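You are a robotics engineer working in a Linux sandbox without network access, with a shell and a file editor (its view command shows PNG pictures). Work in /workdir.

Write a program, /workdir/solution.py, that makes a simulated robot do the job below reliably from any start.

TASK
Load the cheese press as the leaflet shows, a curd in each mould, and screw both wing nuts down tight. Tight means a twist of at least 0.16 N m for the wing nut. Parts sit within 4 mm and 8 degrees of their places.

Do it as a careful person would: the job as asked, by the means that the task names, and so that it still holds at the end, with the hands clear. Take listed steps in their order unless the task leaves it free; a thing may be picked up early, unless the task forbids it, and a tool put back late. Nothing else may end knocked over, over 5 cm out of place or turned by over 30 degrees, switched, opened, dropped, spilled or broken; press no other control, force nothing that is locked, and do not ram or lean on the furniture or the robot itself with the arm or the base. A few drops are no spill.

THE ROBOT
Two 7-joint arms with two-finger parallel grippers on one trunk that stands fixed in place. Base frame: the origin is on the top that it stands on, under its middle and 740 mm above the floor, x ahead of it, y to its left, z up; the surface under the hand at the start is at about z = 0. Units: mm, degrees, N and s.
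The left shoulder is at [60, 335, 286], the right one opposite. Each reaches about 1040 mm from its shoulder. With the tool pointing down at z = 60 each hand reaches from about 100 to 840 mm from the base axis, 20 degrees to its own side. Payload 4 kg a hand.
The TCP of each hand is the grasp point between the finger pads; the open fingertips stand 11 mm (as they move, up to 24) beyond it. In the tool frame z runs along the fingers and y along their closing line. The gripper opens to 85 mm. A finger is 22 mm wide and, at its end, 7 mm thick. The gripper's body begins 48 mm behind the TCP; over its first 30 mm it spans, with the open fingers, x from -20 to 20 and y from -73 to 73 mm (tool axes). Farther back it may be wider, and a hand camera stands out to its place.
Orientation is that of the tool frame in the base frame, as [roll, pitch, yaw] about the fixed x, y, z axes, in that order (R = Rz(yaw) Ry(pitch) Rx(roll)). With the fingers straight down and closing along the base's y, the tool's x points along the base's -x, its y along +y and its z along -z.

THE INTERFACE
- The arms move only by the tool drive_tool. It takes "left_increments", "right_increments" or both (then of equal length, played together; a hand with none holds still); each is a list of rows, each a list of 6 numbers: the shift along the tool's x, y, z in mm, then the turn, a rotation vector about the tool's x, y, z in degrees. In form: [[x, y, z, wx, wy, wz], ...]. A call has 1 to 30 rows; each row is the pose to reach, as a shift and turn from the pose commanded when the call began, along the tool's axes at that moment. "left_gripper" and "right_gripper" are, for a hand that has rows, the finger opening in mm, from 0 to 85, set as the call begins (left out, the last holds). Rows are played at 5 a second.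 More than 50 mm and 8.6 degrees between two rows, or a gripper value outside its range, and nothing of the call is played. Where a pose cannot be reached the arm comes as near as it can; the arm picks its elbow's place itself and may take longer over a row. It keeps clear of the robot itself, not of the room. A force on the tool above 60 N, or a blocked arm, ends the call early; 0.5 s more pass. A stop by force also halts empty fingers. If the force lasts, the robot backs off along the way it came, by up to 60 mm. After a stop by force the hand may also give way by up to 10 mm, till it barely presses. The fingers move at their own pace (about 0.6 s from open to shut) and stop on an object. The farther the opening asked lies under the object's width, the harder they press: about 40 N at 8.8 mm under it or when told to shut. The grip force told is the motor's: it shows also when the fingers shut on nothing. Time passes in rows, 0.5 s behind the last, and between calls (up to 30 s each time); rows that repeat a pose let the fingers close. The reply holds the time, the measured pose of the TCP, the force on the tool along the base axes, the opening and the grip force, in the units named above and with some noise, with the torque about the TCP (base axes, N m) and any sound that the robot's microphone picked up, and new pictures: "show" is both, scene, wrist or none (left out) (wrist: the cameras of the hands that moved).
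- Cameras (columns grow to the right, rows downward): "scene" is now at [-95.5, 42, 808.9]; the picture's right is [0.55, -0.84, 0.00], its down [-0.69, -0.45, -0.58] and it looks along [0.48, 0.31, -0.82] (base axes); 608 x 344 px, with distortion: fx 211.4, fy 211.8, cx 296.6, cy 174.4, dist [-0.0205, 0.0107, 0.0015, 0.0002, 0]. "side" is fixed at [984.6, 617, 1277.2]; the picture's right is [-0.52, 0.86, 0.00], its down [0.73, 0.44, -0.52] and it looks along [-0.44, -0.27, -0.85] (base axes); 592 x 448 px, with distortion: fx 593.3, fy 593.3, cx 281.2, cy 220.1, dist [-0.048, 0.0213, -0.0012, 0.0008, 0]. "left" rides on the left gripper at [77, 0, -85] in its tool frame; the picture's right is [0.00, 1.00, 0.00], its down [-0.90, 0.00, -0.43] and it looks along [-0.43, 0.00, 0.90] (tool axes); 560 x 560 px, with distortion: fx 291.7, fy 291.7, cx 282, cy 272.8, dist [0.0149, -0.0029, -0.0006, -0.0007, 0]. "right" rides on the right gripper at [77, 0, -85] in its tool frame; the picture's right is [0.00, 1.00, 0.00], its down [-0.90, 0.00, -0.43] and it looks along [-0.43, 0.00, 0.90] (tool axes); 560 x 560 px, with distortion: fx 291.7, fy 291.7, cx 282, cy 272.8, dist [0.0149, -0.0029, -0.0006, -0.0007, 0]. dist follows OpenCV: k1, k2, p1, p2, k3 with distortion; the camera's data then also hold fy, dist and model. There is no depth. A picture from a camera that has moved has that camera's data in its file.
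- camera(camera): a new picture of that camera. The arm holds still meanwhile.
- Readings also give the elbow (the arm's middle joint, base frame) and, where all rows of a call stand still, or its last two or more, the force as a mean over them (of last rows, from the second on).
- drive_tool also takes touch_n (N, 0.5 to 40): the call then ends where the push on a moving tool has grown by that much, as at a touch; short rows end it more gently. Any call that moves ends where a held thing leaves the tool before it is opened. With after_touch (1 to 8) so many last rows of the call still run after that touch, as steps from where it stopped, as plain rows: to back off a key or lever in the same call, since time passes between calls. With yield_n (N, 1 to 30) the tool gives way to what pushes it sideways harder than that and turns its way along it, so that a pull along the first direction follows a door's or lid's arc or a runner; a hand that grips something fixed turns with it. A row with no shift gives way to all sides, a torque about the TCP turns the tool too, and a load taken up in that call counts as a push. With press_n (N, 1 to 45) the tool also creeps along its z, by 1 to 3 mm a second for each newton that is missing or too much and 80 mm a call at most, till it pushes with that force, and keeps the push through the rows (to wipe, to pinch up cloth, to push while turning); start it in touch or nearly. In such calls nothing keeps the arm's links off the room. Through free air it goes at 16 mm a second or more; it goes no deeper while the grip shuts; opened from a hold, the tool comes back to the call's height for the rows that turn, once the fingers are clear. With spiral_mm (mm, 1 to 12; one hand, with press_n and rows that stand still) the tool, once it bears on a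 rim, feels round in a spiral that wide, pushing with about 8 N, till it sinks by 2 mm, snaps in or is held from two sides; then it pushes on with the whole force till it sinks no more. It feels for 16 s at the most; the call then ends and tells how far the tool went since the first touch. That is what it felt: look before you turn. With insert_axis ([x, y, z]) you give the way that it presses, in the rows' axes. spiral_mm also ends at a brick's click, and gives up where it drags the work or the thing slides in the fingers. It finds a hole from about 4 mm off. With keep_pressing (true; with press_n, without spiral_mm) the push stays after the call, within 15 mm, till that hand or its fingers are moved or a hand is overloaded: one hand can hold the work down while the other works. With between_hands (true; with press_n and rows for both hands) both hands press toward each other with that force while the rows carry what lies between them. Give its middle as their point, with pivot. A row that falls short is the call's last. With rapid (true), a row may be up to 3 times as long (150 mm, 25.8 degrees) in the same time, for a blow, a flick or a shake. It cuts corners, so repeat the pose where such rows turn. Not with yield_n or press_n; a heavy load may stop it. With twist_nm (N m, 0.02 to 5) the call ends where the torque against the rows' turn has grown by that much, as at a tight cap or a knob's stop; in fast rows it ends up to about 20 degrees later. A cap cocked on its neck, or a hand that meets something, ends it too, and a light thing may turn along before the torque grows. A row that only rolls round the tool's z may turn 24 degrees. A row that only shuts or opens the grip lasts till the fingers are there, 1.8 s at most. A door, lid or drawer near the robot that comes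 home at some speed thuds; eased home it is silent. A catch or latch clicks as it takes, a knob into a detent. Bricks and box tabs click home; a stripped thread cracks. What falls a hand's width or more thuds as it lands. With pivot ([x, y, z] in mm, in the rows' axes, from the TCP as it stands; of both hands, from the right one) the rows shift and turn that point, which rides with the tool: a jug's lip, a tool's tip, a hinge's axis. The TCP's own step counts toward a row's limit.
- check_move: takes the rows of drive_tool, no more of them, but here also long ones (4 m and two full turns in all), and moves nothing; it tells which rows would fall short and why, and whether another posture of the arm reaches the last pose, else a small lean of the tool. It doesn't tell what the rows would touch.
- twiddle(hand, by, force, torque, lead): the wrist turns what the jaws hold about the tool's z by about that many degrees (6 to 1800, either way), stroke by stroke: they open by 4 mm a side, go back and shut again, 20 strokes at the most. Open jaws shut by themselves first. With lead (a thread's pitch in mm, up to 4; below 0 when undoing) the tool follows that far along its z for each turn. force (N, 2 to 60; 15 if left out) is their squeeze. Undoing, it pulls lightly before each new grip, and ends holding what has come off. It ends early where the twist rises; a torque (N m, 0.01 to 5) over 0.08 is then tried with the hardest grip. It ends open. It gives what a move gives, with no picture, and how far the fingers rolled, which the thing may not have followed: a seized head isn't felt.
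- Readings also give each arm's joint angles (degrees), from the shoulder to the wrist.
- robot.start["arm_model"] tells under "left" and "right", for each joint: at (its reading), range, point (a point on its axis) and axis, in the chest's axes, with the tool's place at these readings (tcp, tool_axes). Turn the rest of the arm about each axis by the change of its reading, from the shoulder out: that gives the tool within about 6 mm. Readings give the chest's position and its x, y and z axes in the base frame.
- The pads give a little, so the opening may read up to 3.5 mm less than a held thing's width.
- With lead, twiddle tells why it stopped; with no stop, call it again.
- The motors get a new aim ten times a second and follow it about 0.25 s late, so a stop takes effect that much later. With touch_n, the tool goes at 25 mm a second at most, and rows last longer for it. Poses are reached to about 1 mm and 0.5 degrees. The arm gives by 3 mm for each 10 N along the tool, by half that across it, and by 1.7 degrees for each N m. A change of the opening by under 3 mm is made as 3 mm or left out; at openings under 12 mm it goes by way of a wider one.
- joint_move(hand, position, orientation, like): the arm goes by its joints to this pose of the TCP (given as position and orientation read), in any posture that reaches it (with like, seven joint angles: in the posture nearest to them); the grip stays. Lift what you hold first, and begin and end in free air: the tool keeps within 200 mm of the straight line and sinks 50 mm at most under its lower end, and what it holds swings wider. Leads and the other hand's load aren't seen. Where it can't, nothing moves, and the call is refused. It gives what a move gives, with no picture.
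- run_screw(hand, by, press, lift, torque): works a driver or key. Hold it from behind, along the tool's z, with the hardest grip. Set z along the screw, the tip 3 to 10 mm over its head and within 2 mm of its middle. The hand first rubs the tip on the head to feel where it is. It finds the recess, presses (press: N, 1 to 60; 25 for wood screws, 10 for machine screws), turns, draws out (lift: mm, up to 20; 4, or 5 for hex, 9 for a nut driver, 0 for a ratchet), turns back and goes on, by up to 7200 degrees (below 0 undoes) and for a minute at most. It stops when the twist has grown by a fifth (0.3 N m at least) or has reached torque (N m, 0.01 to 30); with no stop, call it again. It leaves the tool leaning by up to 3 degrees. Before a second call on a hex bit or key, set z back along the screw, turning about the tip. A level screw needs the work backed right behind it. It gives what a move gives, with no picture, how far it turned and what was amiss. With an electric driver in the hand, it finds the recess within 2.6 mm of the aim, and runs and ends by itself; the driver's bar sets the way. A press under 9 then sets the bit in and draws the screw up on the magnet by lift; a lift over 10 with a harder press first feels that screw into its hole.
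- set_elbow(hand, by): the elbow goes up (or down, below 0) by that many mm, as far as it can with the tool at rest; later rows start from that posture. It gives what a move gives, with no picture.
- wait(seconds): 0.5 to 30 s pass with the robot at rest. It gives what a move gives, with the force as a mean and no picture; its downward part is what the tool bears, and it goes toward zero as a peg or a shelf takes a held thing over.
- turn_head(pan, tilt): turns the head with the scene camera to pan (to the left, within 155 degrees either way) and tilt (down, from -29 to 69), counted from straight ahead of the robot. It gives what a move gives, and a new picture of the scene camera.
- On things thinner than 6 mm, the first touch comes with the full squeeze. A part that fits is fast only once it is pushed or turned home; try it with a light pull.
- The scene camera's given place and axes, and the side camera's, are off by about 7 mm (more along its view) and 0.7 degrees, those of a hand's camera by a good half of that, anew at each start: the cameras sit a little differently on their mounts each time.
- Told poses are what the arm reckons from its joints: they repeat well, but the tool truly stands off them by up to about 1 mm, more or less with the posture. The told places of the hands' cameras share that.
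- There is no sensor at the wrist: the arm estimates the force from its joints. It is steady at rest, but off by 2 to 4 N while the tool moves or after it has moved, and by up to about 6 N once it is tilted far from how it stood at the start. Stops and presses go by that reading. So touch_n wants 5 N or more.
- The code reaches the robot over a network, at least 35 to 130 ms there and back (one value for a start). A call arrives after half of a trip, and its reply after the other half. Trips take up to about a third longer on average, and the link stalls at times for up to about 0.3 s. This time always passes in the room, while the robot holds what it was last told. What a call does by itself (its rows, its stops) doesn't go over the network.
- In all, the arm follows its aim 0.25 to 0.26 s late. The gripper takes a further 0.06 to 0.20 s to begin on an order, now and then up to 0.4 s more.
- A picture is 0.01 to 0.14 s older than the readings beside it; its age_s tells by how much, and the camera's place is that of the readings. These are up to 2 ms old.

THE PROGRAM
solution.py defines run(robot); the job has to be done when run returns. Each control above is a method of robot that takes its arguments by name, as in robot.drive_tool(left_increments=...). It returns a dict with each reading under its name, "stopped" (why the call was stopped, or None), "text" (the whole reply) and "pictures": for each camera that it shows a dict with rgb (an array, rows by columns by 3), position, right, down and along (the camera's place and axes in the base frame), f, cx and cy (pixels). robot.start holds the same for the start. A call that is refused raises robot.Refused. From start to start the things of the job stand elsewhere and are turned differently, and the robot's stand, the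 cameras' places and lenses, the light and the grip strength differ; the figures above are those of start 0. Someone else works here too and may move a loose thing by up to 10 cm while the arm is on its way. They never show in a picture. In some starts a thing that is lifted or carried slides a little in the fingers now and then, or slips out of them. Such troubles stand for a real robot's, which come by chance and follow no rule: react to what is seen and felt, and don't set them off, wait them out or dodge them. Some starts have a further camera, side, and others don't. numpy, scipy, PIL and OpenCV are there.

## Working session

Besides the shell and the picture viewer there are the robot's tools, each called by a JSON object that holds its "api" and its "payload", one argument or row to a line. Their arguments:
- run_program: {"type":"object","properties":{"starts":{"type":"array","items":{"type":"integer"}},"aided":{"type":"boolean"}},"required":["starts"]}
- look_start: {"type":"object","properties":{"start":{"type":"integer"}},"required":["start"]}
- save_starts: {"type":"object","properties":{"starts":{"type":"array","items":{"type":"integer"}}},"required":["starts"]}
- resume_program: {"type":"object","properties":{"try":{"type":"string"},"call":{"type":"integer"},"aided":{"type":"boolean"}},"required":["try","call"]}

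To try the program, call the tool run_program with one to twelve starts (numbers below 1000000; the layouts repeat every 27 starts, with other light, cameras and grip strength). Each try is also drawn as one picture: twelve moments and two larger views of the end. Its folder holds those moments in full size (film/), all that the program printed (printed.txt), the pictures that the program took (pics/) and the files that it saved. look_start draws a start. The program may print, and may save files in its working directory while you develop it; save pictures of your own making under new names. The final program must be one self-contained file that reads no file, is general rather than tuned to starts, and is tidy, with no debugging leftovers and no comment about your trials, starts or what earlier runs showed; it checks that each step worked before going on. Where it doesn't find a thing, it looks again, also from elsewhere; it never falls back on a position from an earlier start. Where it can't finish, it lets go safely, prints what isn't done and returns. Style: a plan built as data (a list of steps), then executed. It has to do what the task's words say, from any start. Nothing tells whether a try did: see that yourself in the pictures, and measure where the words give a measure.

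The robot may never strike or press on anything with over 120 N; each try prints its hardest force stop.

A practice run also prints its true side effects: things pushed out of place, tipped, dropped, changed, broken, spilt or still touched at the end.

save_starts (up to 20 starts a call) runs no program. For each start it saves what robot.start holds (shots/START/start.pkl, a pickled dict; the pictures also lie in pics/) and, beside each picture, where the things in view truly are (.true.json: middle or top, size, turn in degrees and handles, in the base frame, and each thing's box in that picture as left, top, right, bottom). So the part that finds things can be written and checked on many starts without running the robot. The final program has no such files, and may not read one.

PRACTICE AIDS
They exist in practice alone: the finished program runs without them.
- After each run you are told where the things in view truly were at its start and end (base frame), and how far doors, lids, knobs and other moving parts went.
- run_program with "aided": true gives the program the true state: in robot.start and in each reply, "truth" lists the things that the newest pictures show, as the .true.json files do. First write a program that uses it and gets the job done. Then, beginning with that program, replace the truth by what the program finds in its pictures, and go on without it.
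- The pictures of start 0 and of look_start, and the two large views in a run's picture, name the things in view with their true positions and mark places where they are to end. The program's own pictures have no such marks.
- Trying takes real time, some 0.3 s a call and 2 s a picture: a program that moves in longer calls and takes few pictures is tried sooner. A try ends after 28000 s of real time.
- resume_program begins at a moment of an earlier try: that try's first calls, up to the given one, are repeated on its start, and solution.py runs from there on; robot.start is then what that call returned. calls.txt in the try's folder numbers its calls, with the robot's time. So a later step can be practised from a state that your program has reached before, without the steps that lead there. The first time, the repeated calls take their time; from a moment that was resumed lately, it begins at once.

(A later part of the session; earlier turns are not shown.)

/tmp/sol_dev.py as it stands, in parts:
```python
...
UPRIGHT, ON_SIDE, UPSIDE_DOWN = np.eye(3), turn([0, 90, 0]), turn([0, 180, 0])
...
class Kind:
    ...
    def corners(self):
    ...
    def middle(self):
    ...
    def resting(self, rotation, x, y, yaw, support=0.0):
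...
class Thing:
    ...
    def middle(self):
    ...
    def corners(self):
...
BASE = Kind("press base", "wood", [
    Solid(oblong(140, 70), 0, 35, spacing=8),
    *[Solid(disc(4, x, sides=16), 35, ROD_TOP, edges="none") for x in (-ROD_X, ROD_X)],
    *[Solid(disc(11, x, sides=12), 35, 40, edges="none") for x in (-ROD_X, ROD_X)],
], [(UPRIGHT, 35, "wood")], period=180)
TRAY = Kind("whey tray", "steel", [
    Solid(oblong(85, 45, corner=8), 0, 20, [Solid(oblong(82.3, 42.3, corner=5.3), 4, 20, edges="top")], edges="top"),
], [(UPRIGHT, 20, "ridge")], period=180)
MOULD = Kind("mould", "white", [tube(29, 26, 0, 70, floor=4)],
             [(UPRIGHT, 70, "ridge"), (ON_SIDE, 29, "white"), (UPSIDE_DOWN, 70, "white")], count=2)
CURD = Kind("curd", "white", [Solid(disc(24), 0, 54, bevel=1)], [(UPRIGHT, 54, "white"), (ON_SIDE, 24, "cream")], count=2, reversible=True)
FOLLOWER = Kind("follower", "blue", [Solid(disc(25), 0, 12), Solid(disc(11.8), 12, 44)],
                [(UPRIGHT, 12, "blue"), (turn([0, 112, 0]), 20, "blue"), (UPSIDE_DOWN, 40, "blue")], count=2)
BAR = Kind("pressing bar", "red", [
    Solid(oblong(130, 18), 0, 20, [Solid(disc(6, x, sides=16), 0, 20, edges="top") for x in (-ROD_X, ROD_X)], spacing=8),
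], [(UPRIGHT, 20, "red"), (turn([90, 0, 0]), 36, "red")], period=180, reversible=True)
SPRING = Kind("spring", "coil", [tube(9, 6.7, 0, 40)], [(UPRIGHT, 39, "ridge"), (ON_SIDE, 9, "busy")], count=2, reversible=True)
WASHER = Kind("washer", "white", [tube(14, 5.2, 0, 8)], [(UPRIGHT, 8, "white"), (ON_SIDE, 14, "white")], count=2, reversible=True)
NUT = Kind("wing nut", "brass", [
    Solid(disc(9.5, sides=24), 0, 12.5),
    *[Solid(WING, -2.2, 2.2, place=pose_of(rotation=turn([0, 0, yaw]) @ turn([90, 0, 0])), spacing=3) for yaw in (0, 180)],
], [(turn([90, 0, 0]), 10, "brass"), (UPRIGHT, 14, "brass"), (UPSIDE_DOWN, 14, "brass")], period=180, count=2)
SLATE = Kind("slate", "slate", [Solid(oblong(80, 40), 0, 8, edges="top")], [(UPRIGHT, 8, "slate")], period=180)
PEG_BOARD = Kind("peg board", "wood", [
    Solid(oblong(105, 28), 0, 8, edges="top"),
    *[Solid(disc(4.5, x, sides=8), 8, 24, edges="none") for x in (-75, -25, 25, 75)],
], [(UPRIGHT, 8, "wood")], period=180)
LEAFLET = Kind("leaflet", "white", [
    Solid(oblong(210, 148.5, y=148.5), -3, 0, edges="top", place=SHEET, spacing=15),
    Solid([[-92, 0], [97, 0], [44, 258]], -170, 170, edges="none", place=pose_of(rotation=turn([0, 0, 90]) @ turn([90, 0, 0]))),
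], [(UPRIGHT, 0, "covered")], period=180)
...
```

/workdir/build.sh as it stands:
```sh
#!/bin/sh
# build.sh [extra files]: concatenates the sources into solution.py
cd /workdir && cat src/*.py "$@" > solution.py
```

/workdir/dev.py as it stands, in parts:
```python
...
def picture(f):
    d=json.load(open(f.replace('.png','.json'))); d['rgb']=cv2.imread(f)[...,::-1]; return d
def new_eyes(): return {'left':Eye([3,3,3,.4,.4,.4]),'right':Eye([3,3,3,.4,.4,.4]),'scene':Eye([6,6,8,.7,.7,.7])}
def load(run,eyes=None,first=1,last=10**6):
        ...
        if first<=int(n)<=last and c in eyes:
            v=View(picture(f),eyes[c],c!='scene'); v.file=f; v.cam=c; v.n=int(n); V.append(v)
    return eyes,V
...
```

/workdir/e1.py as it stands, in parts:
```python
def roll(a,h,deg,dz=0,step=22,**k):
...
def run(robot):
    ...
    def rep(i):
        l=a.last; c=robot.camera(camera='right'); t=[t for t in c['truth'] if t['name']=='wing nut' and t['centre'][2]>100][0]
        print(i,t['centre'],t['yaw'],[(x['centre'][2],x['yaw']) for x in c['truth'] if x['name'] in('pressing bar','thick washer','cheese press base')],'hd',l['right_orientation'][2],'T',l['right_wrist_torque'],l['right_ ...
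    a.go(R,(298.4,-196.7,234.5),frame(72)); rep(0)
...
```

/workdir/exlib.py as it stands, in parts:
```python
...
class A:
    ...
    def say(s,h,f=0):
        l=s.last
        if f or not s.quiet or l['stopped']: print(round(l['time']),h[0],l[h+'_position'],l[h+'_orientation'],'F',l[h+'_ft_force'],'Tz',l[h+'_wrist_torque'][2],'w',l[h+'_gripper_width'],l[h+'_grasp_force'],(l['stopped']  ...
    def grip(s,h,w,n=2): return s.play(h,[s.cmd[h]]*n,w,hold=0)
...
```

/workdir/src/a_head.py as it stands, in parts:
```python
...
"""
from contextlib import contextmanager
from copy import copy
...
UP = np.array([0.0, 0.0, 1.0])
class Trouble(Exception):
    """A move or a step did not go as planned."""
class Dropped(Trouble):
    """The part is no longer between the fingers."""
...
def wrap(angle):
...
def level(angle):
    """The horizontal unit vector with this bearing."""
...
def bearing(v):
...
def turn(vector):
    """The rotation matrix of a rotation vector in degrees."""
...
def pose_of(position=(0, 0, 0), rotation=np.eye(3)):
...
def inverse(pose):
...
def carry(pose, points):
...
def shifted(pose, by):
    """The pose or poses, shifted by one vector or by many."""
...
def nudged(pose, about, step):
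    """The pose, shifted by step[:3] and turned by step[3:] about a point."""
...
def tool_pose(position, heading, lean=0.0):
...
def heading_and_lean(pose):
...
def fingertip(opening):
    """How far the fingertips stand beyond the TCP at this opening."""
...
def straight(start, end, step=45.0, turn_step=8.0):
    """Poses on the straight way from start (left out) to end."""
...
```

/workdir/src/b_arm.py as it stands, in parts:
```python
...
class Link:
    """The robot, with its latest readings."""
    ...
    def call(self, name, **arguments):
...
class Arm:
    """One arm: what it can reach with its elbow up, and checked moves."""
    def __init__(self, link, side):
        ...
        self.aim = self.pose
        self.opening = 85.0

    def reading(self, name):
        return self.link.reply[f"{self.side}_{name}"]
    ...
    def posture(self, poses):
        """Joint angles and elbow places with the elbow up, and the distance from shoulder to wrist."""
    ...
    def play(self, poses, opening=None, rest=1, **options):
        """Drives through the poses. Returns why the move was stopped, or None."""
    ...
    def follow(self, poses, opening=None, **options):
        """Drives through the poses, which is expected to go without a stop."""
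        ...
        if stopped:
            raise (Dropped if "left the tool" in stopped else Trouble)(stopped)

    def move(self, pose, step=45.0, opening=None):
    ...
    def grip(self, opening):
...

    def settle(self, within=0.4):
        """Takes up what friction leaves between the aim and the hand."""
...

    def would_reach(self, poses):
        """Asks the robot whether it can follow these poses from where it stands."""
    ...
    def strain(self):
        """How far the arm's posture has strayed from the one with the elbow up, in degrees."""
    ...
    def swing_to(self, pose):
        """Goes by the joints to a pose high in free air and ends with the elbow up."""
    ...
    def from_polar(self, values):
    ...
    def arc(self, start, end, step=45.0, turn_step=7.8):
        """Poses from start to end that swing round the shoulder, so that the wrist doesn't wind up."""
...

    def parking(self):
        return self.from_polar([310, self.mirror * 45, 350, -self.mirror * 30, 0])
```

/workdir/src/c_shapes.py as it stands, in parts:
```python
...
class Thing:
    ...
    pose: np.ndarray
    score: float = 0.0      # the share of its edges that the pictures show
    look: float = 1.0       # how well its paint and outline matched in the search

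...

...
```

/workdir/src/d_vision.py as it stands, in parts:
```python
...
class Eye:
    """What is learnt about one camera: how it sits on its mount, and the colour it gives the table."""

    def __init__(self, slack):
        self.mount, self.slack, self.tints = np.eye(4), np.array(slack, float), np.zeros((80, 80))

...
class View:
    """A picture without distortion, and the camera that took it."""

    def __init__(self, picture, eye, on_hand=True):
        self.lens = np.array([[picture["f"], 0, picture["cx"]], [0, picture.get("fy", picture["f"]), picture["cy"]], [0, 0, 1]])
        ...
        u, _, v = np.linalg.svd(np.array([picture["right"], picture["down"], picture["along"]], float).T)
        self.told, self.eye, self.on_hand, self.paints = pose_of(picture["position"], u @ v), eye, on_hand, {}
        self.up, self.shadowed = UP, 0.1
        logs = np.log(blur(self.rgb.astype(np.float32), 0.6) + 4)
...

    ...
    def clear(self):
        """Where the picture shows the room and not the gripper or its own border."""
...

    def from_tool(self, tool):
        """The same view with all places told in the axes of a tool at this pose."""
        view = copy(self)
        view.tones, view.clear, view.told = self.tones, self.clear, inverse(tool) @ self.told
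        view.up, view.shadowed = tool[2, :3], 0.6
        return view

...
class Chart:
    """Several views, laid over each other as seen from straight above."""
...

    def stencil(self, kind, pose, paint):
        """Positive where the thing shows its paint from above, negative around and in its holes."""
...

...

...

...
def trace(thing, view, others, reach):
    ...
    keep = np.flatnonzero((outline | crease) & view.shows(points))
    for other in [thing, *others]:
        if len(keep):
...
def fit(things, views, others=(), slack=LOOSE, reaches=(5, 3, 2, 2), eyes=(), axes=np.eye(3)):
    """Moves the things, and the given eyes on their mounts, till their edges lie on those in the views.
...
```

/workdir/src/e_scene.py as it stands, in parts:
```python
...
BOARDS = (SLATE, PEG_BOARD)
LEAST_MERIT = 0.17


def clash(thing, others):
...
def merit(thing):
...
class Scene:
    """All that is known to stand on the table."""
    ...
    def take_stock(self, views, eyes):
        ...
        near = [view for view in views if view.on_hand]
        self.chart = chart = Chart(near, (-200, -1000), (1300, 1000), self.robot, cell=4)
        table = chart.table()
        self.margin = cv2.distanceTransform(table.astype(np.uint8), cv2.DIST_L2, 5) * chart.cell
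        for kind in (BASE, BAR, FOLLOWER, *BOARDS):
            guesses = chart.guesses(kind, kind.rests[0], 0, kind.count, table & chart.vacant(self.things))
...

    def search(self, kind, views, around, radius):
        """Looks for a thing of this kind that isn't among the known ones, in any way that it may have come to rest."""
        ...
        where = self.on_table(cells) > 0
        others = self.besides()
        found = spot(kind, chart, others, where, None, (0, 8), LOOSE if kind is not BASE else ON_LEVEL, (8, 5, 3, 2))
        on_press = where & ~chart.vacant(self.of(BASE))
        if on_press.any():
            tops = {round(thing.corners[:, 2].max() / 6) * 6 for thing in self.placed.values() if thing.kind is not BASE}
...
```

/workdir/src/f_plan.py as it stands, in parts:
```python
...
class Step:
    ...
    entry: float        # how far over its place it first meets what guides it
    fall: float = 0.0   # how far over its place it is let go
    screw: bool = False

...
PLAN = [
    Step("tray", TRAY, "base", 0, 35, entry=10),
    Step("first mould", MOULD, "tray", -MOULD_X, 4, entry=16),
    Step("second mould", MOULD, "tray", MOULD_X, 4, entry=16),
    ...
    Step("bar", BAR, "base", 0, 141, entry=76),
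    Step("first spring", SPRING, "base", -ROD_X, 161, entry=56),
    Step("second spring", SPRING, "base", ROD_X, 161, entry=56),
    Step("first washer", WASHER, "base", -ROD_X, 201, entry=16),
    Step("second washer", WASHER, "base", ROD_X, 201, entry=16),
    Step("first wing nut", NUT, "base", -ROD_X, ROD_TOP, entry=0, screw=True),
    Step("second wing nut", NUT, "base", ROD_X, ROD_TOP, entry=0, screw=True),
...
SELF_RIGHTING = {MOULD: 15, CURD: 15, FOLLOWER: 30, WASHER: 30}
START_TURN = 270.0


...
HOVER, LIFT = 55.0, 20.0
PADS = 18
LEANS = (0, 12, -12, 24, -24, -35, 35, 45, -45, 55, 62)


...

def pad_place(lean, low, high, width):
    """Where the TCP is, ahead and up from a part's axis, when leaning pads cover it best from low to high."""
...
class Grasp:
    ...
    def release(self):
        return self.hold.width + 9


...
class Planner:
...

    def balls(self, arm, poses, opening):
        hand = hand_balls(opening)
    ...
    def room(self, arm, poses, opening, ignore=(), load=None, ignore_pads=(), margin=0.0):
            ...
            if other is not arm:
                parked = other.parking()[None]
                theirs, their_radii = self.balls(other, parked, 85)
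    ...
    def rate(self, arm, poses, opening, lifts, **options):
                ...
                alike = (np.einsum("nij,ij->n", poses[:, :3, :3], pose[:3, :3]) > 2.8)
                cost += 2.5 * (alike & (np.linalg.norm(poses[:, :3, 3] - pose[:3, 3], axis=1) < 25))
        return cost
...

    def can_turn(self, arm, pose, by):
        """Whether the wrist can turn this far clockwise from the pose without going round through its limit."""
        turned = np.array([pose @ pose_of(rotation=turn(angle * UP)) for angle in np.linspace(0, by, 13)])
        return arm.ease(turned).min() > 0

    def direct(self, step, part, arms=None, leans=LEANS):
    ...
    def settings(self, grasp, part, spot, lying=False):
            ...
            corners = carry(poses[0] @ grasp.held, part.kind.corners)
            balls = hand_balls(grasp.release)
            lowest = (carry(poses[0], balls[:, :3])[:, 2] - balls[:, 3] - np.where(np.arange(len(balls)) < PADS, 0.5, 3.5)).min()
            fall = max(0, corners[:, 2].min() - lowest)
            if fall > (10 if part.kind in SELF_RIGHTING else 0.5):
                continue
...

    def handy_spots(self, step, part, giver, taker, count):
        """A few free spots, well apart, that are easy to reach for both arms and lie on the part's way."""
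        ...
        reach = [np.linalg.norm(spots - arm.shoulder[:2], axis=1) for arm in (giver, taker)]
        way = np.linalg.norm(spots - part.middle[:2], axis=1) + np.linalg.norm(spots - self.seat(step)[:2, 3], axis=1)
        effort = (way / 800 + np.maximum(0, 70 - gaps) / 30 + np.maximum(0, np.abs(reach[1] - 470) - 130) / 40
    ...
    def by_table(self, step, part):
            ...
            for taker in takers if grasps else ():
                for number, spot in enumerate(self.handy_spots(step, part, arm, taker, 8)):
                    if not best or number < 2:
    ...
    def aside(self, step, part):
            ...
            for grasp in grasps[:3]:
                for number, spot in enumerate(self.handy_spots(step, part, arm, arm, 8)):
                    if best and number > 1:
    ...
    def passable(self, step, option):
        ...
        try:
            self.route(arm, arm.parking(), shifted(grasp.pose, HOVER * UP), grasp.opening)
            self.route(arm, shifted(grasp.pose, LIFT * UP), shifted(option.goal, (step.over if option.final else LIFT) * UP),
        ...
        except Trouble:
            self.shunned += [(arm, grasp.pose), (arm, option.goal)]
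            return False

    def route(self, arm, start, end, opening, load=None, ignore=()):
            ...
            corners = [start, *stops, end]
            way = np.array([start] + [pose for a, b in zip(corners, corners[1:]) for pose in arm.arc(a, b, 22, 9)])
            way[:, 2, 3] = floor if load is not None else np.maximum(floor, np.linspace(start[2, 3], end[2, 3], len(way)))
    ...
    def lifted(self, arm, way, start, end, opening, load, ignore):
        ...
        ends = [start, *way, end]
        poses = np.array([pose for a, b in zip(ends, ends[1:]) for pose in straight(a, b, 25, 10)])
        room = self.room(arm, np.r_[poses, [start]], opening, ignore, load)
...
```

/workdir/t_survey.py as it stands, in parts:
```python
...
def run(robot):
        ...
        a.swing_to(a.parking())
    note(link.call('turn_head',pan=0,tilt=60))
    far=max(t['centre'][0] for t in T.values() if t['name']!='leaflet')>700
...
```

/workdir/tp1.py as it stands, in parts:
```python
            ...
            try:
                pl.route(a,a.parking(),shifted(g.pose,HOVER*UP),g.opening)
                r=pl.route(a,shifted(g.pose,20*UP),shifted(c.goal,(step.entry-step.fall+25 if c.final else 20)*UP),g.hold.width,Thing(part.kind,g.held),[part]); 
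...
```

```bash
cd /workdir && cat > src/g_bench.py <<'E'
# ---------------------------------------------------------------- travelling, looking and searching

# Wrist radius, azimuth toward the other arm, twist and lean of the views from which the table is surveyed.
SURVEY = [(380, -35, 0, 0), (400, -30, -70, 15), (470, -30, 0, 25), (470, -4, 0, 25), (470, 22, 0, 25),
          (560, 0, 0, 40), (560, 25, 0, 40), (450, 48, 0, 25), (380, 68, 0, 0), (400, 35, 110, 0),
          (380, 38, 0, 0), (400, 35, -100, 0), (380, 0, 0, 0)]
SURVEY_HEIGHT, SEARCH_HEIGHT = 315.0, 265.0


class Bench:
    """The arms and cameras at the table. One arm works at a time, while the other is parked."""

    def __init__(self, robot):
        self.link = Link(robot)
        self.arms = [Arm(self.link, side) for side in ("left", "right")]
        self.eyes = {"left": Eye(3, 0.4), "right": Eye(3, 0.4), "scene": Eye(7, 0.7)}
        self.scene = Scene([arm.shoulder for arm in self.arms])
        self.planner = Planner(self.scene, self.arms)
        self.working = self.arms[0]
        self.grasp = None

    def look(self):
        """A new view from the working hand."""
        arm = self.working
        view = View(self.link.call("camera", camera=arm.side)["pictures"][arm.side], self.eyes[arm.side], arm.pose)
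        if self.grasp:
            view.load = [Thing(self.grasp.part.kind, arm.pose @ self.grasp.held)]
        return view

    def travel(self, arm, goal, opening=None):
        """Takes the hand to the goal by a free way, with what it holds."""
        if arm is not self.working:
            self.park()
            self.working = arm
        grasp = self.grasp
        opening = grasp.hold.width if grasp else opening or arm.opening
        poses = self.planner.route(arm, arm.aim, goal, opening, grasp and grasp.load)
        if not grasp and (arm.strain() > 30 or not arm.would_reach(poses)) and goal is not arm.parking:
            self.park()
            poses = self.planner.route(arm, arm.aim, goal, opening)
        if not arm.would_reach(poses):
            self.planner.shun(arm, goal)
            raise Trouble(f"the {arm.side} arm cannot follow its way")
        arm.follow(poses, None if grasp else opening)

    def rise(self, height):
        """Lifts the working hand straight up toward this height, as far as there is room."""
        arm = self.working
        lift = self.planner.headroom(arm, arm.aim, arm.opening, height - arm.aim[2, 3])
        if lift > 0:
            arm.move(shifted(arm.aim, lift * UP), 25)

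    def park(self):
        """Takes the working arm out of the way and restores its posture."""
        arm = self.working
        if np.linalg.norm(arm.aim[:3, 3] - arm.parking[:3, 3]) > 10:
            try:
                arm.follow(self.planner.route(arm, arm.aim, arm.parking, arm.opening))
            except Trouble:
                arm.play(straight(arm.aim, shifted(arm.aim, max(0, SURVEY_HEIGHT - arm.aim[2, 3]) * UP), 25), touch_n=12)
                if arm.aim[2, 3] < SEARCH_HEIGHT:
                    raise
                arm.swing_to(arm.parking)
        if arm.strain() > 12:
            arm.swing_to(arm.parking)

    def round_of_views(self, twist=0.0):
        """Views from high over the whole table, as far as it is seen to reach."""
        views = []
        for arm in self.arms:
            self.park()
            self.working, first = arm, len(views)
            for radius, azimuth, turned, lean in SURVEY:
                pose = arm.from_polar([radius, -arm.mirror * azimuth, SURVEY_HEIGHT, -arm.mirror * (turned + twist), lean])
                if len(views) > first:
                    chart = Chart(views, *TABLE_BOUNDS, self.scene.robot, cell=10)
                    if chart.at(chart.inside_table(), pose[:3, 3]) < -40:
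                        continue
                if self.planner.room(arm, pose, 85) > 0:
                    arm.play(arm.arc(arm.aim, pose), 85, rest=2)
                    views.append(self.look())
            arm.play(arm.arc(arm.aim, arm.parking))
        return views

    def survey(self):
        """Finds the press and all its parts."""
        for arm in self.arms:
            arm.move(shifted(arm.aim, max(0, 370 - arm.aim[2, 3]) * UP))
            arm.swing_to(arm.parking)
        views = [View(self.link.call("turn_head", pan=0, tilt=60)["pictures"]["scene"], self.eyes["scene"])]
        for twist in (0, 35):
            views += self.round_of_views(twist)
            self.scene.take_stock(views, self.eyes.values())
            if not self.scene.missing():
                break
        if not self.scene.of(BASE):
            raise Trouble("the press base was not found")
        self.scene.placed["base"] = self.scene.of(BASE)[0]

    def views_of(self, point, count):
        """Views of a place from different sides."""
        views = []
        for arm, pose in self.planner.viewpoints(point, self.working, SEARCH_HEIGHT):
            if len(views) < count and all(np.linalg.norm(view.tool[:2, 3] - pose[:2, 3]) > 110 for view in views):
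                with suppress(Trouble):
                    self.travel(arm, pose, 85)
                    views.append(self.look())
        return views

    def find(self, kind, around, instead=None):
        """Looks for a thing, first round a place and then ever farther."""
        self.rise(SEARCH_HEIGHT)
        views = []
        for stage, (radius, least) in enumerate([(160, 0.35), (330, 0.3), (900, 0.25), (900, LEAST_MERIT)]):
            if stage == 0:
                views += self.views_of(around, 3)
            elif stage == 1:
                places = around * [1, 1, 0] + 170 * level(np.arange(0, 360, 72))
                views += [view for place in places[self.scene.on_table(places) > 0] for view in self.views_of(place, 1)]
            else:
                views += self.round_of_views(35 * (stage - 2))
            found = self.scene.search(kind, views, around, radius, instead)
            if found and merit(found) > least:
                return found
        raise Trouble(f"the {kind.name} was not found")

    def track_down(self, thing):
        """Finds a thing that is no longer where it was."""
        print(f"looking for the {thing.kind.name}")
        self.scene.relocate(thing, self.find(thing.kind, thing.middle, thing).pose)


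E
cat > src/h_job.py <<'E'
# ---------------------------------------------------------------- handling the parts

ATTEMPTS = 14
FIRST_LOOK = 120.0
TRIES = [(0, 0), (0, 0), (1.3, 0), (-1.3, 0), (0, 1.3), (0, -1.3), (2.6, 0), (-2.6, 0)]
STRADDLE, CLEAR_OF_WINGS, STROKE = 25.0, 62.0, 208.0
TIGHT = 0.45


class Job(Bench):
    """Carries out the steps of a plan."""

    def carry_out(self, plan):
        self.survey()
        attempts = dict.fromkeys(plan, 0)
        while pending := [step for step in plan if step.name not in self.scene.placed]:
            step = pending[0]
            attempts[step] += 1
            if attempts[step] > ATTEMPTS:
                raise Trouble(f"the {step.name} could not be fitted")
            try:
                self.advance(step)
            except Trouble as trouble:
                print(f"{step.name}: {trouble}")
                self.recover()
        for step in plan:
            if step.screw and step is not plan[-1]:
                self.run_down(step)
        self.park()

    def advance(self, step):
        """Takes a part to its place, or to a spot on the table from which it can be taken there."""
        if len(self.scene.of(step.kind)) < step.kind.count:
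            self.scene.things.append(self.find(step.kind, self.last_seen))
        option = self.planner.choose(step, self.scene.loose(step.kind))
        if not option:
            self.planner.shunned.clear()
            for part in self.scene.loose(step.kind):
                self.track_down(part)
            raise Trouble("no way was found to take it")
        self.pick(option.grasp)
        if not option.final:
            return self.set_down(option.goal)
        part = self.grasp.part
        self.insert(step, option.goal)
        self.verify(step, part)
        if step.screw:
            self.run_down(step)
        print(f"{step.name}: done")

    @property
    def last_seen(self):
        return self.working.aim[:3, 3] * [1, 1, 0]

    def recover(self):
        """Gets the working hand empty and free after a trouble."""
        arm = self.working
        if self.grasp and self.holding():
            try:
                return self.set_down(self.planner.anywhere(self.grasp))
            except Dropped:
                pass
        if self.grasp:
            grasp, self.grasp = self.grasp, None
            arm.grip(grasp.release)
            self.link.call("wait", seconds=2)

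    def holding(self):
        arm, hold = self.working, self.grasp.hold
        return arm.reading("grasp_force") > 1 and max(hold.shut - 0.3, 1.2) < arm.width < hold.width + 4

    def lower(self, goal, touch=7.0):
        """Goes down to the goal, feeling its way. Returns how far over it something stopped the hand."""
        arm, height = self.working, np.inf
        while height - arm.aim[2, 3] > 1.5:
            height = arm.aim[2, 3]
            stopped = arm.play(straight(arm.aim, goal, 5), touch_n=touch)
            if stopped and "left the tool" in stopped:
                raise Dropped("it slipped out of the fingers")
            if not stopped or arm.aim[2, 3] < goal[2, 3] + 1:
                break
        return arm.aim[2, 3] - goal[2, 3]

    def pick(self, grasp):
        """Looks at the part from close by, grips it and lifts it."""
        arm, part, views = grasp.arm, grasp.part, []
        high = self.planner.headroom(arm, grasp.pose, grasp.opening, FIRST_LOOK)
        self.travel(arm, shifted(grasp.pose, max(high, HOVER) * UP), grasp.opening)
        for lift in (None, HOVER):
            if lift:
                arm.move(shifted(grasp.pose, lift * UP), 25)
            views.append(self.look())
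            before = part.pose
            if not self.scene.refine(part, views[-1:], (8, 5, 3, 2)):
                part.pose = before
                self.track_down(part)
                raise Trouble("it was not where it had been")
            self.scene.refine(part, views)
            grasp = grasp.following(before)
        arm.move(shifted(grasp.pose, grasp.depth * UP), 15)
        arm.settle()
        if self.lower(grasp.pose) > 2.5:
            self.planner.shun(arm, grasp.pose)
            arm.move(shifted(arm.aim, HOVER * UP), 15)
            raise Trouble("the fingers met something on their way down")
        arm.settle()
        arm.grip(grasp.hold.shut)
        if part.kind is CURD and arm.reading("grasp_force") < 2.6:
            arm.grip(grasp.hold.shut + 4)
            arm.grip(grasp.hold.shut - 1.3)
        self.grasp = grasp
        if not self.holding():
            self.grasp = None
            self.planner.shun(arm, grasp.pose)
            arm.grip(grasp.opening)
            arm.move(shifted(arm.aim, HOVER * UP), 15)
            raise Trouble("the fingers did not get hold of it")
        self.scene.things.remove(part)
        arm.move(shifted(arm.aim, LIFT * UP), 10)

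    def check_hold(self):
        """Sees how the part sits between the fingers now. Returns the view."""
        if not self.holding():
            raise Dropped("it slipped out of the fingers")
        view, load = self.look(), self.grasp.load
        close = view.from_tool()
        fit([load], [close], (), (4, 0.3, 4, 0.7, 6, 0.7), (10, 7, 4, 3, 2))
        if load.score > 0.3:
            self.grasp.held = load.pose
            view.load = [Thing(load.kind, view.tool @ load.pose)]
        return view

    def let_go(self, lift):
        """Opens the fingers, notes where the part was left and goes straight up."""
        arm, grasp = self.working, self.grasp
        grasp.part.pose = arm.pose @ grasp.held
        self.scene.things.append(grasp.part)
        self.grasp = None
        arm.grip(grasp.release)
        arm.move(shifted(arm.aim, lift * UP), 12)

    def set_down(self, goal):
        """Sets the held part on the table."""
        arm, grasp = self.working, self.grasp
        landing = goal @ grasp.held
        self.travel(arm, shifted(goal, LIFT * UP))
        self.check_hold()
        goal = self.planner.landing(grasp, landing)
        arm.move(shifted(goal, 10 * UP), 10)
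        self.lower(goal)
        self.let_go(HOVER)
        part = grasp.part
        if part.tilt < 50:
            part.pose = part.kind.resting(UPRIGHT, *part.middle[:2], bearing(part.pose[:3, 0]))

    def check_press(self, step, view):
        """Fits the press to the view, and then what the part goes onto."""
        scene = self.scene
        for thing in dict.fromkeys([scene.placed["base"], scene.placed[step.onto]]):
            seen = replace(thing)
            fit([seen], [view], scene.besides(thing), (3, 3, 0.01, 0.01, 0.01, 1.5), (5, 3, 2, 2))
            if seen.score > 0.35:
                scene.relocate(thing, seen.pose)

    def insert(self, step, goal):
        """Brings the held part over its place, lowers it there and lets go."""
        arm, grasp = self.working, self.grasp
        self.travel(arm, shifted(goal, step.over * UP))
        self.check_press(step, self.check_hold())
        close = (step.entry - step.fall + 7) * UP
        for ahead, sideways in TRIES:
            arm.move(shifted(self.planner.aimed(step, grasp, goal), close), 10)
            self.check_press(step, self.check_hold())
            goal = self.planner.aimed(step, grasp, goal)
            heading = heading_and_lean(goal)[0]
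            goal = shifted(goal, ahead * level(heading) + sideways * level(heading + 90))
            arm.move(shifted(goal, close), 10)
            arm.settle()
            if self.start_thread(goal) if step.screw else self.lower(goal) < step.give:
                return self.let_go(step.over + 15)
            arm.move(shifted(goal, close), 10)
        raise Trouble("it would not go in")

    def verify(self, step, part):
        """Checks in a picture that the part sits at its place."""
        seat = self.planner.seat(step)
        part.pose = pose_of(seat[:3, 3], turn(bearing(part.pose[:3, 0]) * UP))
        view = self.look()
        fit([part], [view], self.scene.besides(part), (3, 3, 0.01, 0.01, 0.01, 10), (5, 3, 2, 2))
        self.scene.placed[step.name] = part

    def start_thread(self, goal):
        """Sets the nut on the rod, gives it most of a turn and tries it with a light pull."""
        arm = self.working
        self.lower(shifted(goal, -4 * UP), 5)
        axis = (arm.aim @ self.grasp.held)[:3, 3]
        turns = np.arange(7.5, START_TURN + 1, 7.5)
        arm.follow([nudged(arm.aim, axis, np.r_[np.zeros(5), -angle]) for angle in turns], press_n=5)
        pulls = []
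        for lift in (1.5, 3.0):
            arm.follow([shifted(arm.aim, lift * UP)], rest=3)
            pulls.append(-arm.reading("ft_force")[2])
        if pulls[1] - pulls[0] > 3.5:
            arm.follow([shifted(arm.aim, -3 * UP)])
            return True
        arm.follow([nudged(arm.aim, axis, np.r_[np.zeros(5), angle]) for angle in turns])
        return False

    def run_down(self, step):
        """Screws the nut down stroke by stroke, with the fingers astride its hub, and tightens it."""
        nut = self.scene.placed[step.name]
        place = np.r_[nut.pose[:2, 3], self.planner.seat(step)[2, 3] + 1 + fingertip(STRADDLE)]
        arm, start = self.planner.turning_start(place, self.working)
        if arm is not self.working or np.linalg.norm(arm.aim[:2, 3] - place[:2]) > 10:
            self.travel(arm, shifted(tool_pose(place, bearing(nut.pose[:3, 0])), 40 * UP), CLEAR_OF_WINGS)
        arm.grip(CLEAR_OF_WINGS)
        heading = heading_and_lean(arm.aim)[0]
        arm.move(tool_pose(place, heading), 10)
        at = wrap(start - 140 - heading) + 140
        wings = (start - bearing(nut.pose[:3, 0]) + 10) % 180
        for stroke in range(18):
            arm.roll(wings - at, 22)
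            arm.grip(STRADDLE)
            if arm.roll(STROKE - wings, 20 if stroke < 6 else 8, twist_nm=0.35) and self.tighten(start):
                break
            at = wrap(start - 140 - heading_and_lean(arm.aim)[0]) + 140
            arm.grip(CLEAR_OF_WINGS)
            arm.aim = tool_pose(place, start - at)
            wings = max(0, (at - 28 + 10) % 180 - 10)
        else:
            raise Trouble("the nut does not come tight")
        arm.roll(-10, 5)
        nut.pose = pose_of(np.r_[place[:2], 209], turn((heading_and_lean(arm.aim)[0] + 28) * UP))
        arm.grip(CLEAR_OF_WINGS)
        arm.move(shifted(arm.aim, 45 * UP), 15)

    def tighten(self, start):
        """Turns on in small steps till the twist at rest says that the nut is tight."""
        arm = self.working
        for _ in range(12):
            if arm.reading("wrist_torque")[2] > TIGHT:
                return True
            arm.roll(2.5, 2.5, rest=3)
        return False

    def give_up(self):
        """Leaves the table with empty hands."""
        with suppress(Trouble):
            self.recover()
        with suppress(Trouble):
            self.working.grip(85)
            self.park()


def run(robot):
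    job = Job(robot)
    try:
        job.carry_out(PLAN)
    except Trouble as trouble:
        job.give_up()
        undone = [step.name for step in PLAN if step.name not in job.scene.placed]
        print(f"Stopped: {trouble}. Not done: {', '.join(undone) or 'the last check of the nuts'}.")
    else:
        print("The press is loaded and both wing nuts are tight.")
E
python - <<'E'
def sub(p,*pairs):
    s=open(p).read()
    for a,b in pairs:
        assert a in s,(p,a)
        s=s.replace(a,b)
    open(p,'w').write(s)
open('/workdir/ed.py','w').write('''def sub(p,*pairs):
    p='/workdir/'+p; s=open(p).read()
    for a,b in pairs:
        assert a in s,(p,a)
        s=s.replace(a,b)
    open(p,'w').write(s)
''')
sub('src/a_head.py',("import contextmanager","import contextmanager, suppress"))
sub('src/b_arm.py',('''
    def parking(self):
        return self.from_polar([310, self.mirror * 45, 350, -self.mirror * 30, 0])
''','''

'''),('''        self.opening = 85.0
''','''        self.opening = 85.0
        self.parking = self.from_polar([310, self.mirror * 45, 350, -self.mirror * 30, 0])
'''),('''    def settle(self''','''    def roll(self, by, step, **options):
        """Turns the hand about its own axis. Returns why that was stopped, or None."""
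        count = max(1, int(np.ceil(abs(by) / step)))
        return self.play([self.aim @ pose_of(rotation=turn(by * (i + 1) / count * UP)) for i in range(count)], **options)

    def settle(self'''))
sub('src/d_vision.py',('''    def __init__(self, slack):
        self.mount, self.slack, self.tints = np.eye(4), np.array(slack, float), np.zeros((80, 80))''','''    def __init__(self, shift, twist):
        self.mount, self.slack, self.tints = np.eye(4), np.repeat([float(shift), twist], 3), np.zeros((80, 80))'''),
("def __init__(self, picture, eye, on_hand=True):","def __init__(self, picture, eye, tool=None):"),
('''self.told, self.eye, self.on_hand, self.paints = pose_of(picture["position"], u @ v), eye, on_hand, {}
        self.up, self.shadowed = UP, 0.1''','''self.told, self.eye, self.tool, self.on_hand = pose_of(picture["position"], u @ v), eye, tool, tool is not None
        self.up, self.shadowed, self.load, self.paints = UP, 0.1, [], {}'''),
('''    def from_tool(self, tool):
        """The same view with all places told in the axes of a tool at this pose."""''','''    def from_tool(self):
        """The same view with all places told in the axes of the tool that carries the camera."""'''),
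("inverse(tool) @ self.told","inverse(self.tool) @ self.told"),
("view.up, view.shadowed = tool[2, :3], 0.6","view.up, view.shadowed, view.load = self.tool[2, :3], 0.6, []"),
("for other in [thing, *others]:","for other in [thing, *view.load, *others]:"),
('''    def stencil(self''','''    def inside_table(self):
        """How far each cell lies inside the table's outline."""
        table = self.table().astype(np.uint8)
        return self.cell * (cv2.distanceTransform(table, cv2.DIST_L2, 5) - cv2.distanceTransform(1 - table, cv2.DIST_L2, 5))

    def stencil(self'''))
sub('src/e_scene.py',("LEAST_MERIT = 0.17\n","LEAST_MERIT = 0.17\nTABLE_BOUNDS = (-200, -1000), (1300, 1000)\n"),
("Chart(near, (-200, -1000), (1300, 1000), self.robot, cell=4)","Chart(near, *TABLE_BOUNDS, self.robot, cell=4)"),
('''        table = chart.table()
        self.margin = cv2.distanceTransform(table.astype(np.uint8), cv2.DIST_L2, 5) * chart.cell
''','''        table, self.margin = chart.table(), chart.inside_table()
'''),
('''    def search(self, kind, views, around, radius):''','''    def relocate(self, thing, pose):
        """Notes a new pose of a thing. What is fitted to the press goes along with its base."""
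        if thing.kind is BASE:
            if pose[:3, 0] @ thing.pose[:3, 0] < 0:
                pose = pose @ pose_of(rotation=turn(180 * UP))
            for part in self.placed.values():
                if part is not thing:
                    part.pose = pose @ inverse(thing.pose) @ part.pose
        thing.pose = pose

    def search(self, kind, views, around, radius, instead=None):'''),
('''        others = self.besides()
        found = spot(''','''        others = self.besides(instead, *(self.placed.values() if kind is BASE else ()))
        found = spot('''),
("        if on_press.any():","        if on_press.any() and kind is not BASE:"))
sub('src/f_plan.py',("other.parking()","other.parking"),("arm.parking()","arm.parking"),
("            self.shunned += [(arm, grasp.pose), (arm, option.goal)]\n","            self.shun(arm, grasp.pose)\n            self.shun(arm, option.goal)\n"),
('''    def balls(self''','''    def shun(self, arm, pose):
        self.shunned.append((arm, pose))

    def balls(self'''),
("(np.linalg.norm(poses[:, :3, 3] - pose[:3, 3], axis=1) < 25)","(np.linalg.norm(poses[:, :2, 3] - pose[:2, 3], axis=1) < 25)"),
("        return self.hold.width + 9\n",'''        return max(15, self.hold.width + 9)

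    @property
    def depth(self):
        """From how high the fingers go down beside the part."""
        return self.part.corners[:, 2].max() - self.pose[2, 3] + fingertip(self.opening) + 10

    def following(self, before):
        """The grasp for the part as it is seen now, planned when it was thought to lie at `before`."""
        old, new = replace(self.part, pose=before), self.part
        pointer = 2 if new.tilt > 50 else 0
        yaw = wrap(bearing(new.pose[:3, pointer]) - bearing(before[:3, pointer])) if pointer or new.kind.period else 0
        if np.linalg.norm(new.middle - old.middle) > 6 or abs(yaw) > 12 or old.axis @ new.axis < 0.97:
            raise Trouble("it lies otherwise than was thought")
        return replace(self, pose=nudged(self.pose, old.middle, np.r_[new.middle - old.middle, 0, 0, yaw]))
'''),
('''    fall: float = 0.0   # how far over its place it is let go
''','''    fall: float = 1.0   # how far over its place it is let go
    give: float = 2.5   # how much higher than that it may come to rest
'''),
('Step("tray", TRAY, "base", 0, 35, entry=10)','Step("tray", TRAY, "base", 0, 35, entry=10, fall=0)'),
('MOULD_X, 4, entry=16)','MOULD_X, 4, entry=16, fall=0)'),
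('entry=56)','entry=56, give=14)'),('201, entry=16)','201, entry=16, give=9)'),('entry=0, screw=True','entry=0, fall=0, screw=True'),
('''    def can_turn(self, arm, pose, by):
        """Whether the wrist can turn this far clockwise from the pose without going round through its limit."""
        turned = np.array([pose @ pose_of(rotation=turn(angle * UP)) for angle in np.linspace(0, by, 13)])
        return arm.ease(turned).min() > 0
''','''    def aimed(self, step, grasp, like):
        """The tool pose nearest to a planned one that sets the part, as it is held now, at its place."""
        seat = shifted(self.seat(step), step.fall * UP)
        yaw = bearing((like @ grasp.held)[:3, 0]) - bearing(seat[:3, 0])
        if step.kind in (TRAY, BAR):
            yaw = 180 * round(yaw / 180)
        return seat @ pose_of(rotation=turn(yaw * UP)) @ inverse(grasp.held)

    def can_turn(self, arm, pose, by):
        """Whether the hand can turn this far clockwise from the pose, within the wrist's range."""
        turned = np.array([pose @ pose_of(rotation=turn(angle * UP)) for angle in np.linspace(0, by, 13)])
        return arm.ease(turned).min() > 0 and self.room(arm, turned, CLEAR_OF_WINGS, self.scene.of(NUT)).min() > 0

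    def turning_start(self, place, first):
        """An arm that can work a nut at this place, and the heading at which its strokes begin."""
        for arm in sorted(self.arms, key=lambda arm: arm is not first):
            start = bearing(place - arm.shoulder) + 140
            if self.can_turn(arm, tool_pose(place, start), 280):
                return arm, start
        raise Trouble("no arm can turn the nut")

    def headroom(self, arm, pose, opening, most):
        """How far the hand can go straight up from the pose, up to the given height."""
        lifts = np.linspace(0, max(most, 0), 13)
        poses = shifted(pose, lifts[:, None] * UP)
        room, ease = self.room(arm, poses, opening), arm.ease(poses)
        free = (room > min(0, room[0]) - 1) & (ease > min(3, ease[0]) - 1)
        return lifts[np.cumprod(free).sum() - 1]

    def viewpoints(self, point, first, height):
        """Arms and tool poses at this height whose cameras look at the point, the handiest first."""
        options = []
        for arm in self.arms:
            poses = np.array([tool_pose(np.zeros(3), heading, lean) for heading in range(0, 360, 20) for lean in (0, 20, 45)])
            camera, along = poses[:, :3, :3] @ CAMERA[0], poses[:, :3, :3] @ CAMERA[1]
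            poses[:, :3, 3] = point - camera + along * ((height + camera[:, 2] - point[2]) / along[:, 2])[:, None]
            for pose, cost in zip(poses, self.rate(arm, poses, 85, (-15, 0, 15))):
                if np.isfinite(cost):
                    options.append((cost + self.travel(arm, arm.aim, pose) + (arm is not first), arm, pose))
        return [option[1:] for option in sorted(options, key=lambda option: option[0])]
'''),
('''    def handy_spots(self, step, part, giver, taker, count):''','''    def landing(self, grasp, part_pose):
        """The tool pose that gives the part this pose as it is held now, raised where the hand needs that."""
        pose = part_pose @ inverse(grasp.held)
        return shifted(pose, max(0, -hand_over_table(pose, grasp.hold.width)) * UP)

    def anywhere(self, grasp):
        """A tool pose that sets the held part down near by, standing or lying."""
        here = replace(grasp, pose=grasp.arm.aim)
        part = Thing(grasp.part.kind, here.pose @ grasp.held)
        for spot in self.handy_spots(part.middle[:2], part, grasp.arm, grasp.arm, 12):
            for lying in (False, True):
                for _, goal in self.settings(here, part, spot, lying)[:1]:
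                    return goal
        raise Trouble("there is no place to set the part down")

    def handy_spots(self, toward, part, giver, taker, count):'''),
("np.linalg.norm(spots - self.seat(step)[:2, 3], axis=1)","np.linalg.norm(spots - toward, axis=1)"),
("self.handy_spots(step, part, arm, taker, 8)","self.handy_spots(self.seat(step)[:2, 3], part, arm, taker, 8)"),
("self.handy_spots(step, part, arm, arm, 8)","self.handy_spots(self.seat(step)[:2, 3], part, arm, arm, 8)"),
('''            balls = hand_balls(grasp.release)
            lowest = (carry(poses[0], balls[:, :3])[:, 2] - balls[:, 3] - np.where(np.arange(len(balls)) < PADS, 0.5, 3.5)).min()
            fall = max(0, corners[:, 2].min() - lowest)
''','''            fall = max(0, corners[:, 2].min() - hand_over_table(poses[0], grasp.release))
'''),
('''def pad_place(''','''def hand_over_table(pose, opening):
    """How far the hand could still go down."""
    balls = hand_balls(opening)
    return (carry(pose, balls[:, :3])[:, 2] - balls[:, 3] - np.where(np.arange(len(balls)) < PADS, 0.5, 3.5)).min()


def pad_place('''),
("START_TURN = 270.0\n","START_TURN, STROKE = 270.0, 208.0\nSTRADDLE, CLEAR_OF_WINGS = 25.0, 62.0\n"),
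("PADS = 18\n","PADS = 18\nCAMERA = np.array([[77, 0, -85], [-0.43, 0, 0.9]])\n"),
("arm.arc(a, b, 22, 9)","arm.arc(a, b, 24, 7.6)"),("straight(a, b, 25, 10)","straight(a, b, 30, 8.3)"))
sub('src/h_job.py',("STRADDLE, CLEAR_OF_WINGS, STROKE = 25.0, 62.0, 208.0\n",""))
sub('tp1.py',("a.parking()","a.parking"))
sub('dbg2.py',("a.parking()","a.parking"))
sub('dev.py',("{'left':Eye([3,3,3,.4,.4,.4]),'right':Eye([3,3,3,.4,.4,.4]),'scene':Eye([6,6,8,.7,.7,.7])}","{'left':Eye(3,.4),'right':Eye(3,.4),'scene':Eye(7,.7)}"),("eyes[c],c!='scene')","eyes[c],np.eye(4) if c!='scene' else None)"))
E
./par.sh tp1.py 0 1
```

```text
0 14s/3 tr:L mo:R-12 mo:L-12 cu:L-12 cu:L fo:L-12 fo:L ba:L sp:L-12 sp:L-12 wa:L wa:R12 nu:R-45>L nu:L-24>L-35>L
1 15s/2 tr:R^57 mo:R mo:L-12 cu:R cu:R fo:R fo:L12 ba:L12 sp:L12 sp:R-45(5) wa:L12 wa:L-12 nu:L>L-35>R nu:L12>L-35>R
```

```bash
cd /workdir && cat > hook.py <<'E'

import pickle, sys, time, traceback
np.set_printoptions(suppress=True, precision=1, linewidth=220)
_N={'cheese follower':FOLLOWER,'cheese mould':MOULD,'cheese press base':BASE,'coil spring':SPRING,'fresh curd':CURD,'leaflet':LEAFLET,'pressing bar':BAR,'thick washer':WASHER,'whey tray':TRAY,'wing nut':NUT,'slate board':SLATE,'peg board':PEG_BOARD}
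class _D: calls=0; pics=0; truth=[]; states=[]; job=None; f=None; t=0
def _log(*a):
    if _D.f is None: _D.f=open('log.txt','w')
    _D.f.write(f'[{_D.calls} p{_D.pics} {_D.t:.0f}s] '+' '.join(f'{x:.2f}' if isinstance(x,float) else str(x) for x in a)+'\n'); _D.f.flush()
_print=print
def print(*a):
    _log('PRINT',*a)
    if not str(a[0]).endswith(': done'): _print(*a)
_call=Link.call
def _c(self,name,**k):
    r=_call(self,name,**k); _D.calls+=1; _D.t=r.get('time',_D.t)
    if r.get('pictures'): _D.pics+=1; _D.truth=r.get('truth',[])
    if r.get('stopped'): _log('  stop',r['stopped'][:70],'z',[r[s+'_position'][2] for s in('left','right')])
    if name=='check_move' and 'fall short' in r['text']: _log('  check',r['text'][:300])
    if name=='joint_move': _log('  swing',k['hand'])
    for key in r:
        if 'sound' in key or 'heard' in key: _log('  sound',r[key])
    return r
Link.call=_c
def _err(th):
    c=[t for t in _D.truth if _N[t['name']] is th.kind]
    if not c: return ''
    t=min(c,key=lambda t:np.linalg.norm(th.middle-t['centre']))
    m=th.middle if th.kind is not BASE else np.r_[th.middle[:2],t['centre'][2]]
    return f"err {m-t['centre']} ttilt {t['tilt']}"+(f" dyaw {(bearing(th.pose[:3,0])-t['yaw']+45)%90-45:.1f}" if th.kind.period else '')
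_look=Bench.look
def _l(self):
    v=_look(self); sc=self.scene; names={id(t):n for n,t in sc.placed.items()}; fr=sys._getframe(1); st=[]
    while fr: st.append(fr.f_code.co_name); fr=fr.f_back
    _D.states.append(dict(call=_D.calls,pic=_D.pics,by=[s for s in st if s[0] not in'_<'][:3],side=self.working.side,tool=v.tool,mount=v.eye.mount.copy(),tints=None,
        things=[(t.kind.name,t.pose.copy(),names.get(id(t))) for t in sc.things],held=self.grasp and (self.grasp.part.kind.name,self.grasp.held.copy()),truth=_D.truth,step=getattr(_D,'step',None)))
    return v
Bench.look=_l
def _wrap(cls,name,before=None,after=None):
    f=getattr(cls,name)
    def _g(self,*a,**k):
        b=before(self,*a,**k) if before else None
        r=f(self,*a,**k)
        if after: after(self,r,b,*a,**k)
        return r
    setattr(cls,name,_g)
def _adv(s,step): _D.step=step.name; _log('=====',step.name)
_wrap(Job,'advance',_adv)
_wrap(Bench,'survey',None,lambda s,r,b:_log('survey',len(s.scene.things),[k.name for k in s.scene.missing()],[e.mount[:3,3] for e in s.eyes.values()]))
_wrap(Planner,'choose',None,lambda s,r,b,*a:r and _log('plan',r.grasp.arm.side,r.grasp.part.middle,'tilt',round(r.grasp.part.tilt),'hl',np.array(heading_and_lean(r.grasp.pose)),'final' if r.final else r.goal[:3,3],'hl',np.array(heading_and_lean(r.goal)),float(r.cost)))
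_wrap(Scene,'refine',lambda s,t,*a:t.middle,lambda s,r,b,t,v,*a:_D.states and _D.states[-1]['by'][0]=='pick' and len(a)>0 and _log(' refine',t.kind.name,float(t.score),t.middle-b,'tilt',float(t.tilt),_err(t)))
_wrap(Job,'pick',None,lambda s,r,b,*a:_log(' picked w',s.working.width,'F',s.working.reading('grasp_force'),'strain',float(s.working.strain())))
_fit=fit
def fit(things,*a,**k):
    _fit(things,*a,**k); _D.score=[t.score for t in things]
_wrap(Job,'check_hold',lambda s:s.grasp.held.copy(),lambda s,r,b:_log(' hold',float(_D.score[0]),'d',carry(s.grasp.held,s.grasp.part.kind.middle)-carry(b,s.grasp.part.kind.middle),'rot',Rotation.from_matrix(s.grasp.held[:3,:3]@b[:3,:3].T).as_rotvec(degrees=True),'w',s.working.width,_err(r.load[0])))
_wrap(Job,'check_press',lambda s,step,v:[s.scene.placed[n].middle for n in('base',step.onto)],lambda s,r,b,step,v:_log(' press',*[f"{n} {_D.score[0] if n==step.onto else 0:.2f} d {(s.scene.placed[n].middle-m)[:2]} {_err(s.scene.placed[n])}" for n,m in dict(zip(('base',step.onto),b)).items()]))
_wrap(Job,'lower',None,lambda s,r,b,*a,**k:_log(' lower',float(r),'F',s.working.reading('ft_force')))
_wrap(Job,'verify',None,lambda s,r,b,step,p:_log(' verify',float(p.score),p.pose[:3,3]-s.planner.seat(step)[:3,3],_err(p)))
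_wrap(Job,'start_thread',None,lambda s,r,b,*a:_log(' thread',r,s.working.pose[:3,3],s.working.reading('ft_force')))
_wrap(Arm,'roll',None,lambda s,r,b,by,*a,**k:(by>0) and _log(' roll',float(by),'Tz',s.reading('wrist_torque')[2],'w',s.width,'q7',s.reading('joint angles')[6],s.reading('ft_force')))
_wrap(Arm,'play',None,lambda s,r,b,p,*a,**k:k.get('rest')==3 and len(p)==1 and _log('  rest',s.pose[:3,3],s.reading('ft_force')))
_wrap(Scene,'search',None,lambda s,r,b,kind,v,around,radius,*a:_log(' search',kind.name,len(v),radius,r and (r.middle,round(r.tilt),round(r.score,2),round(r.look,2),_err(r))))
_run=run
def run(robot):
    t0=time.process_time()
    try: _run(robot)
    except Exception: _log(traceback.format_exc()); _print(traceback.format_exc()[-600:])
    finally:
        pickle.dump(_D.states,open('states.pkl','wb')); _log('END cpu',time.process_time()-t0)
E
./build.sh hook.py && python -c "import ast;ast.parse(open('solution.py').read())" && python -m pyflakes solution.py 2>/dev/null | head
```

```text
(no output)
```

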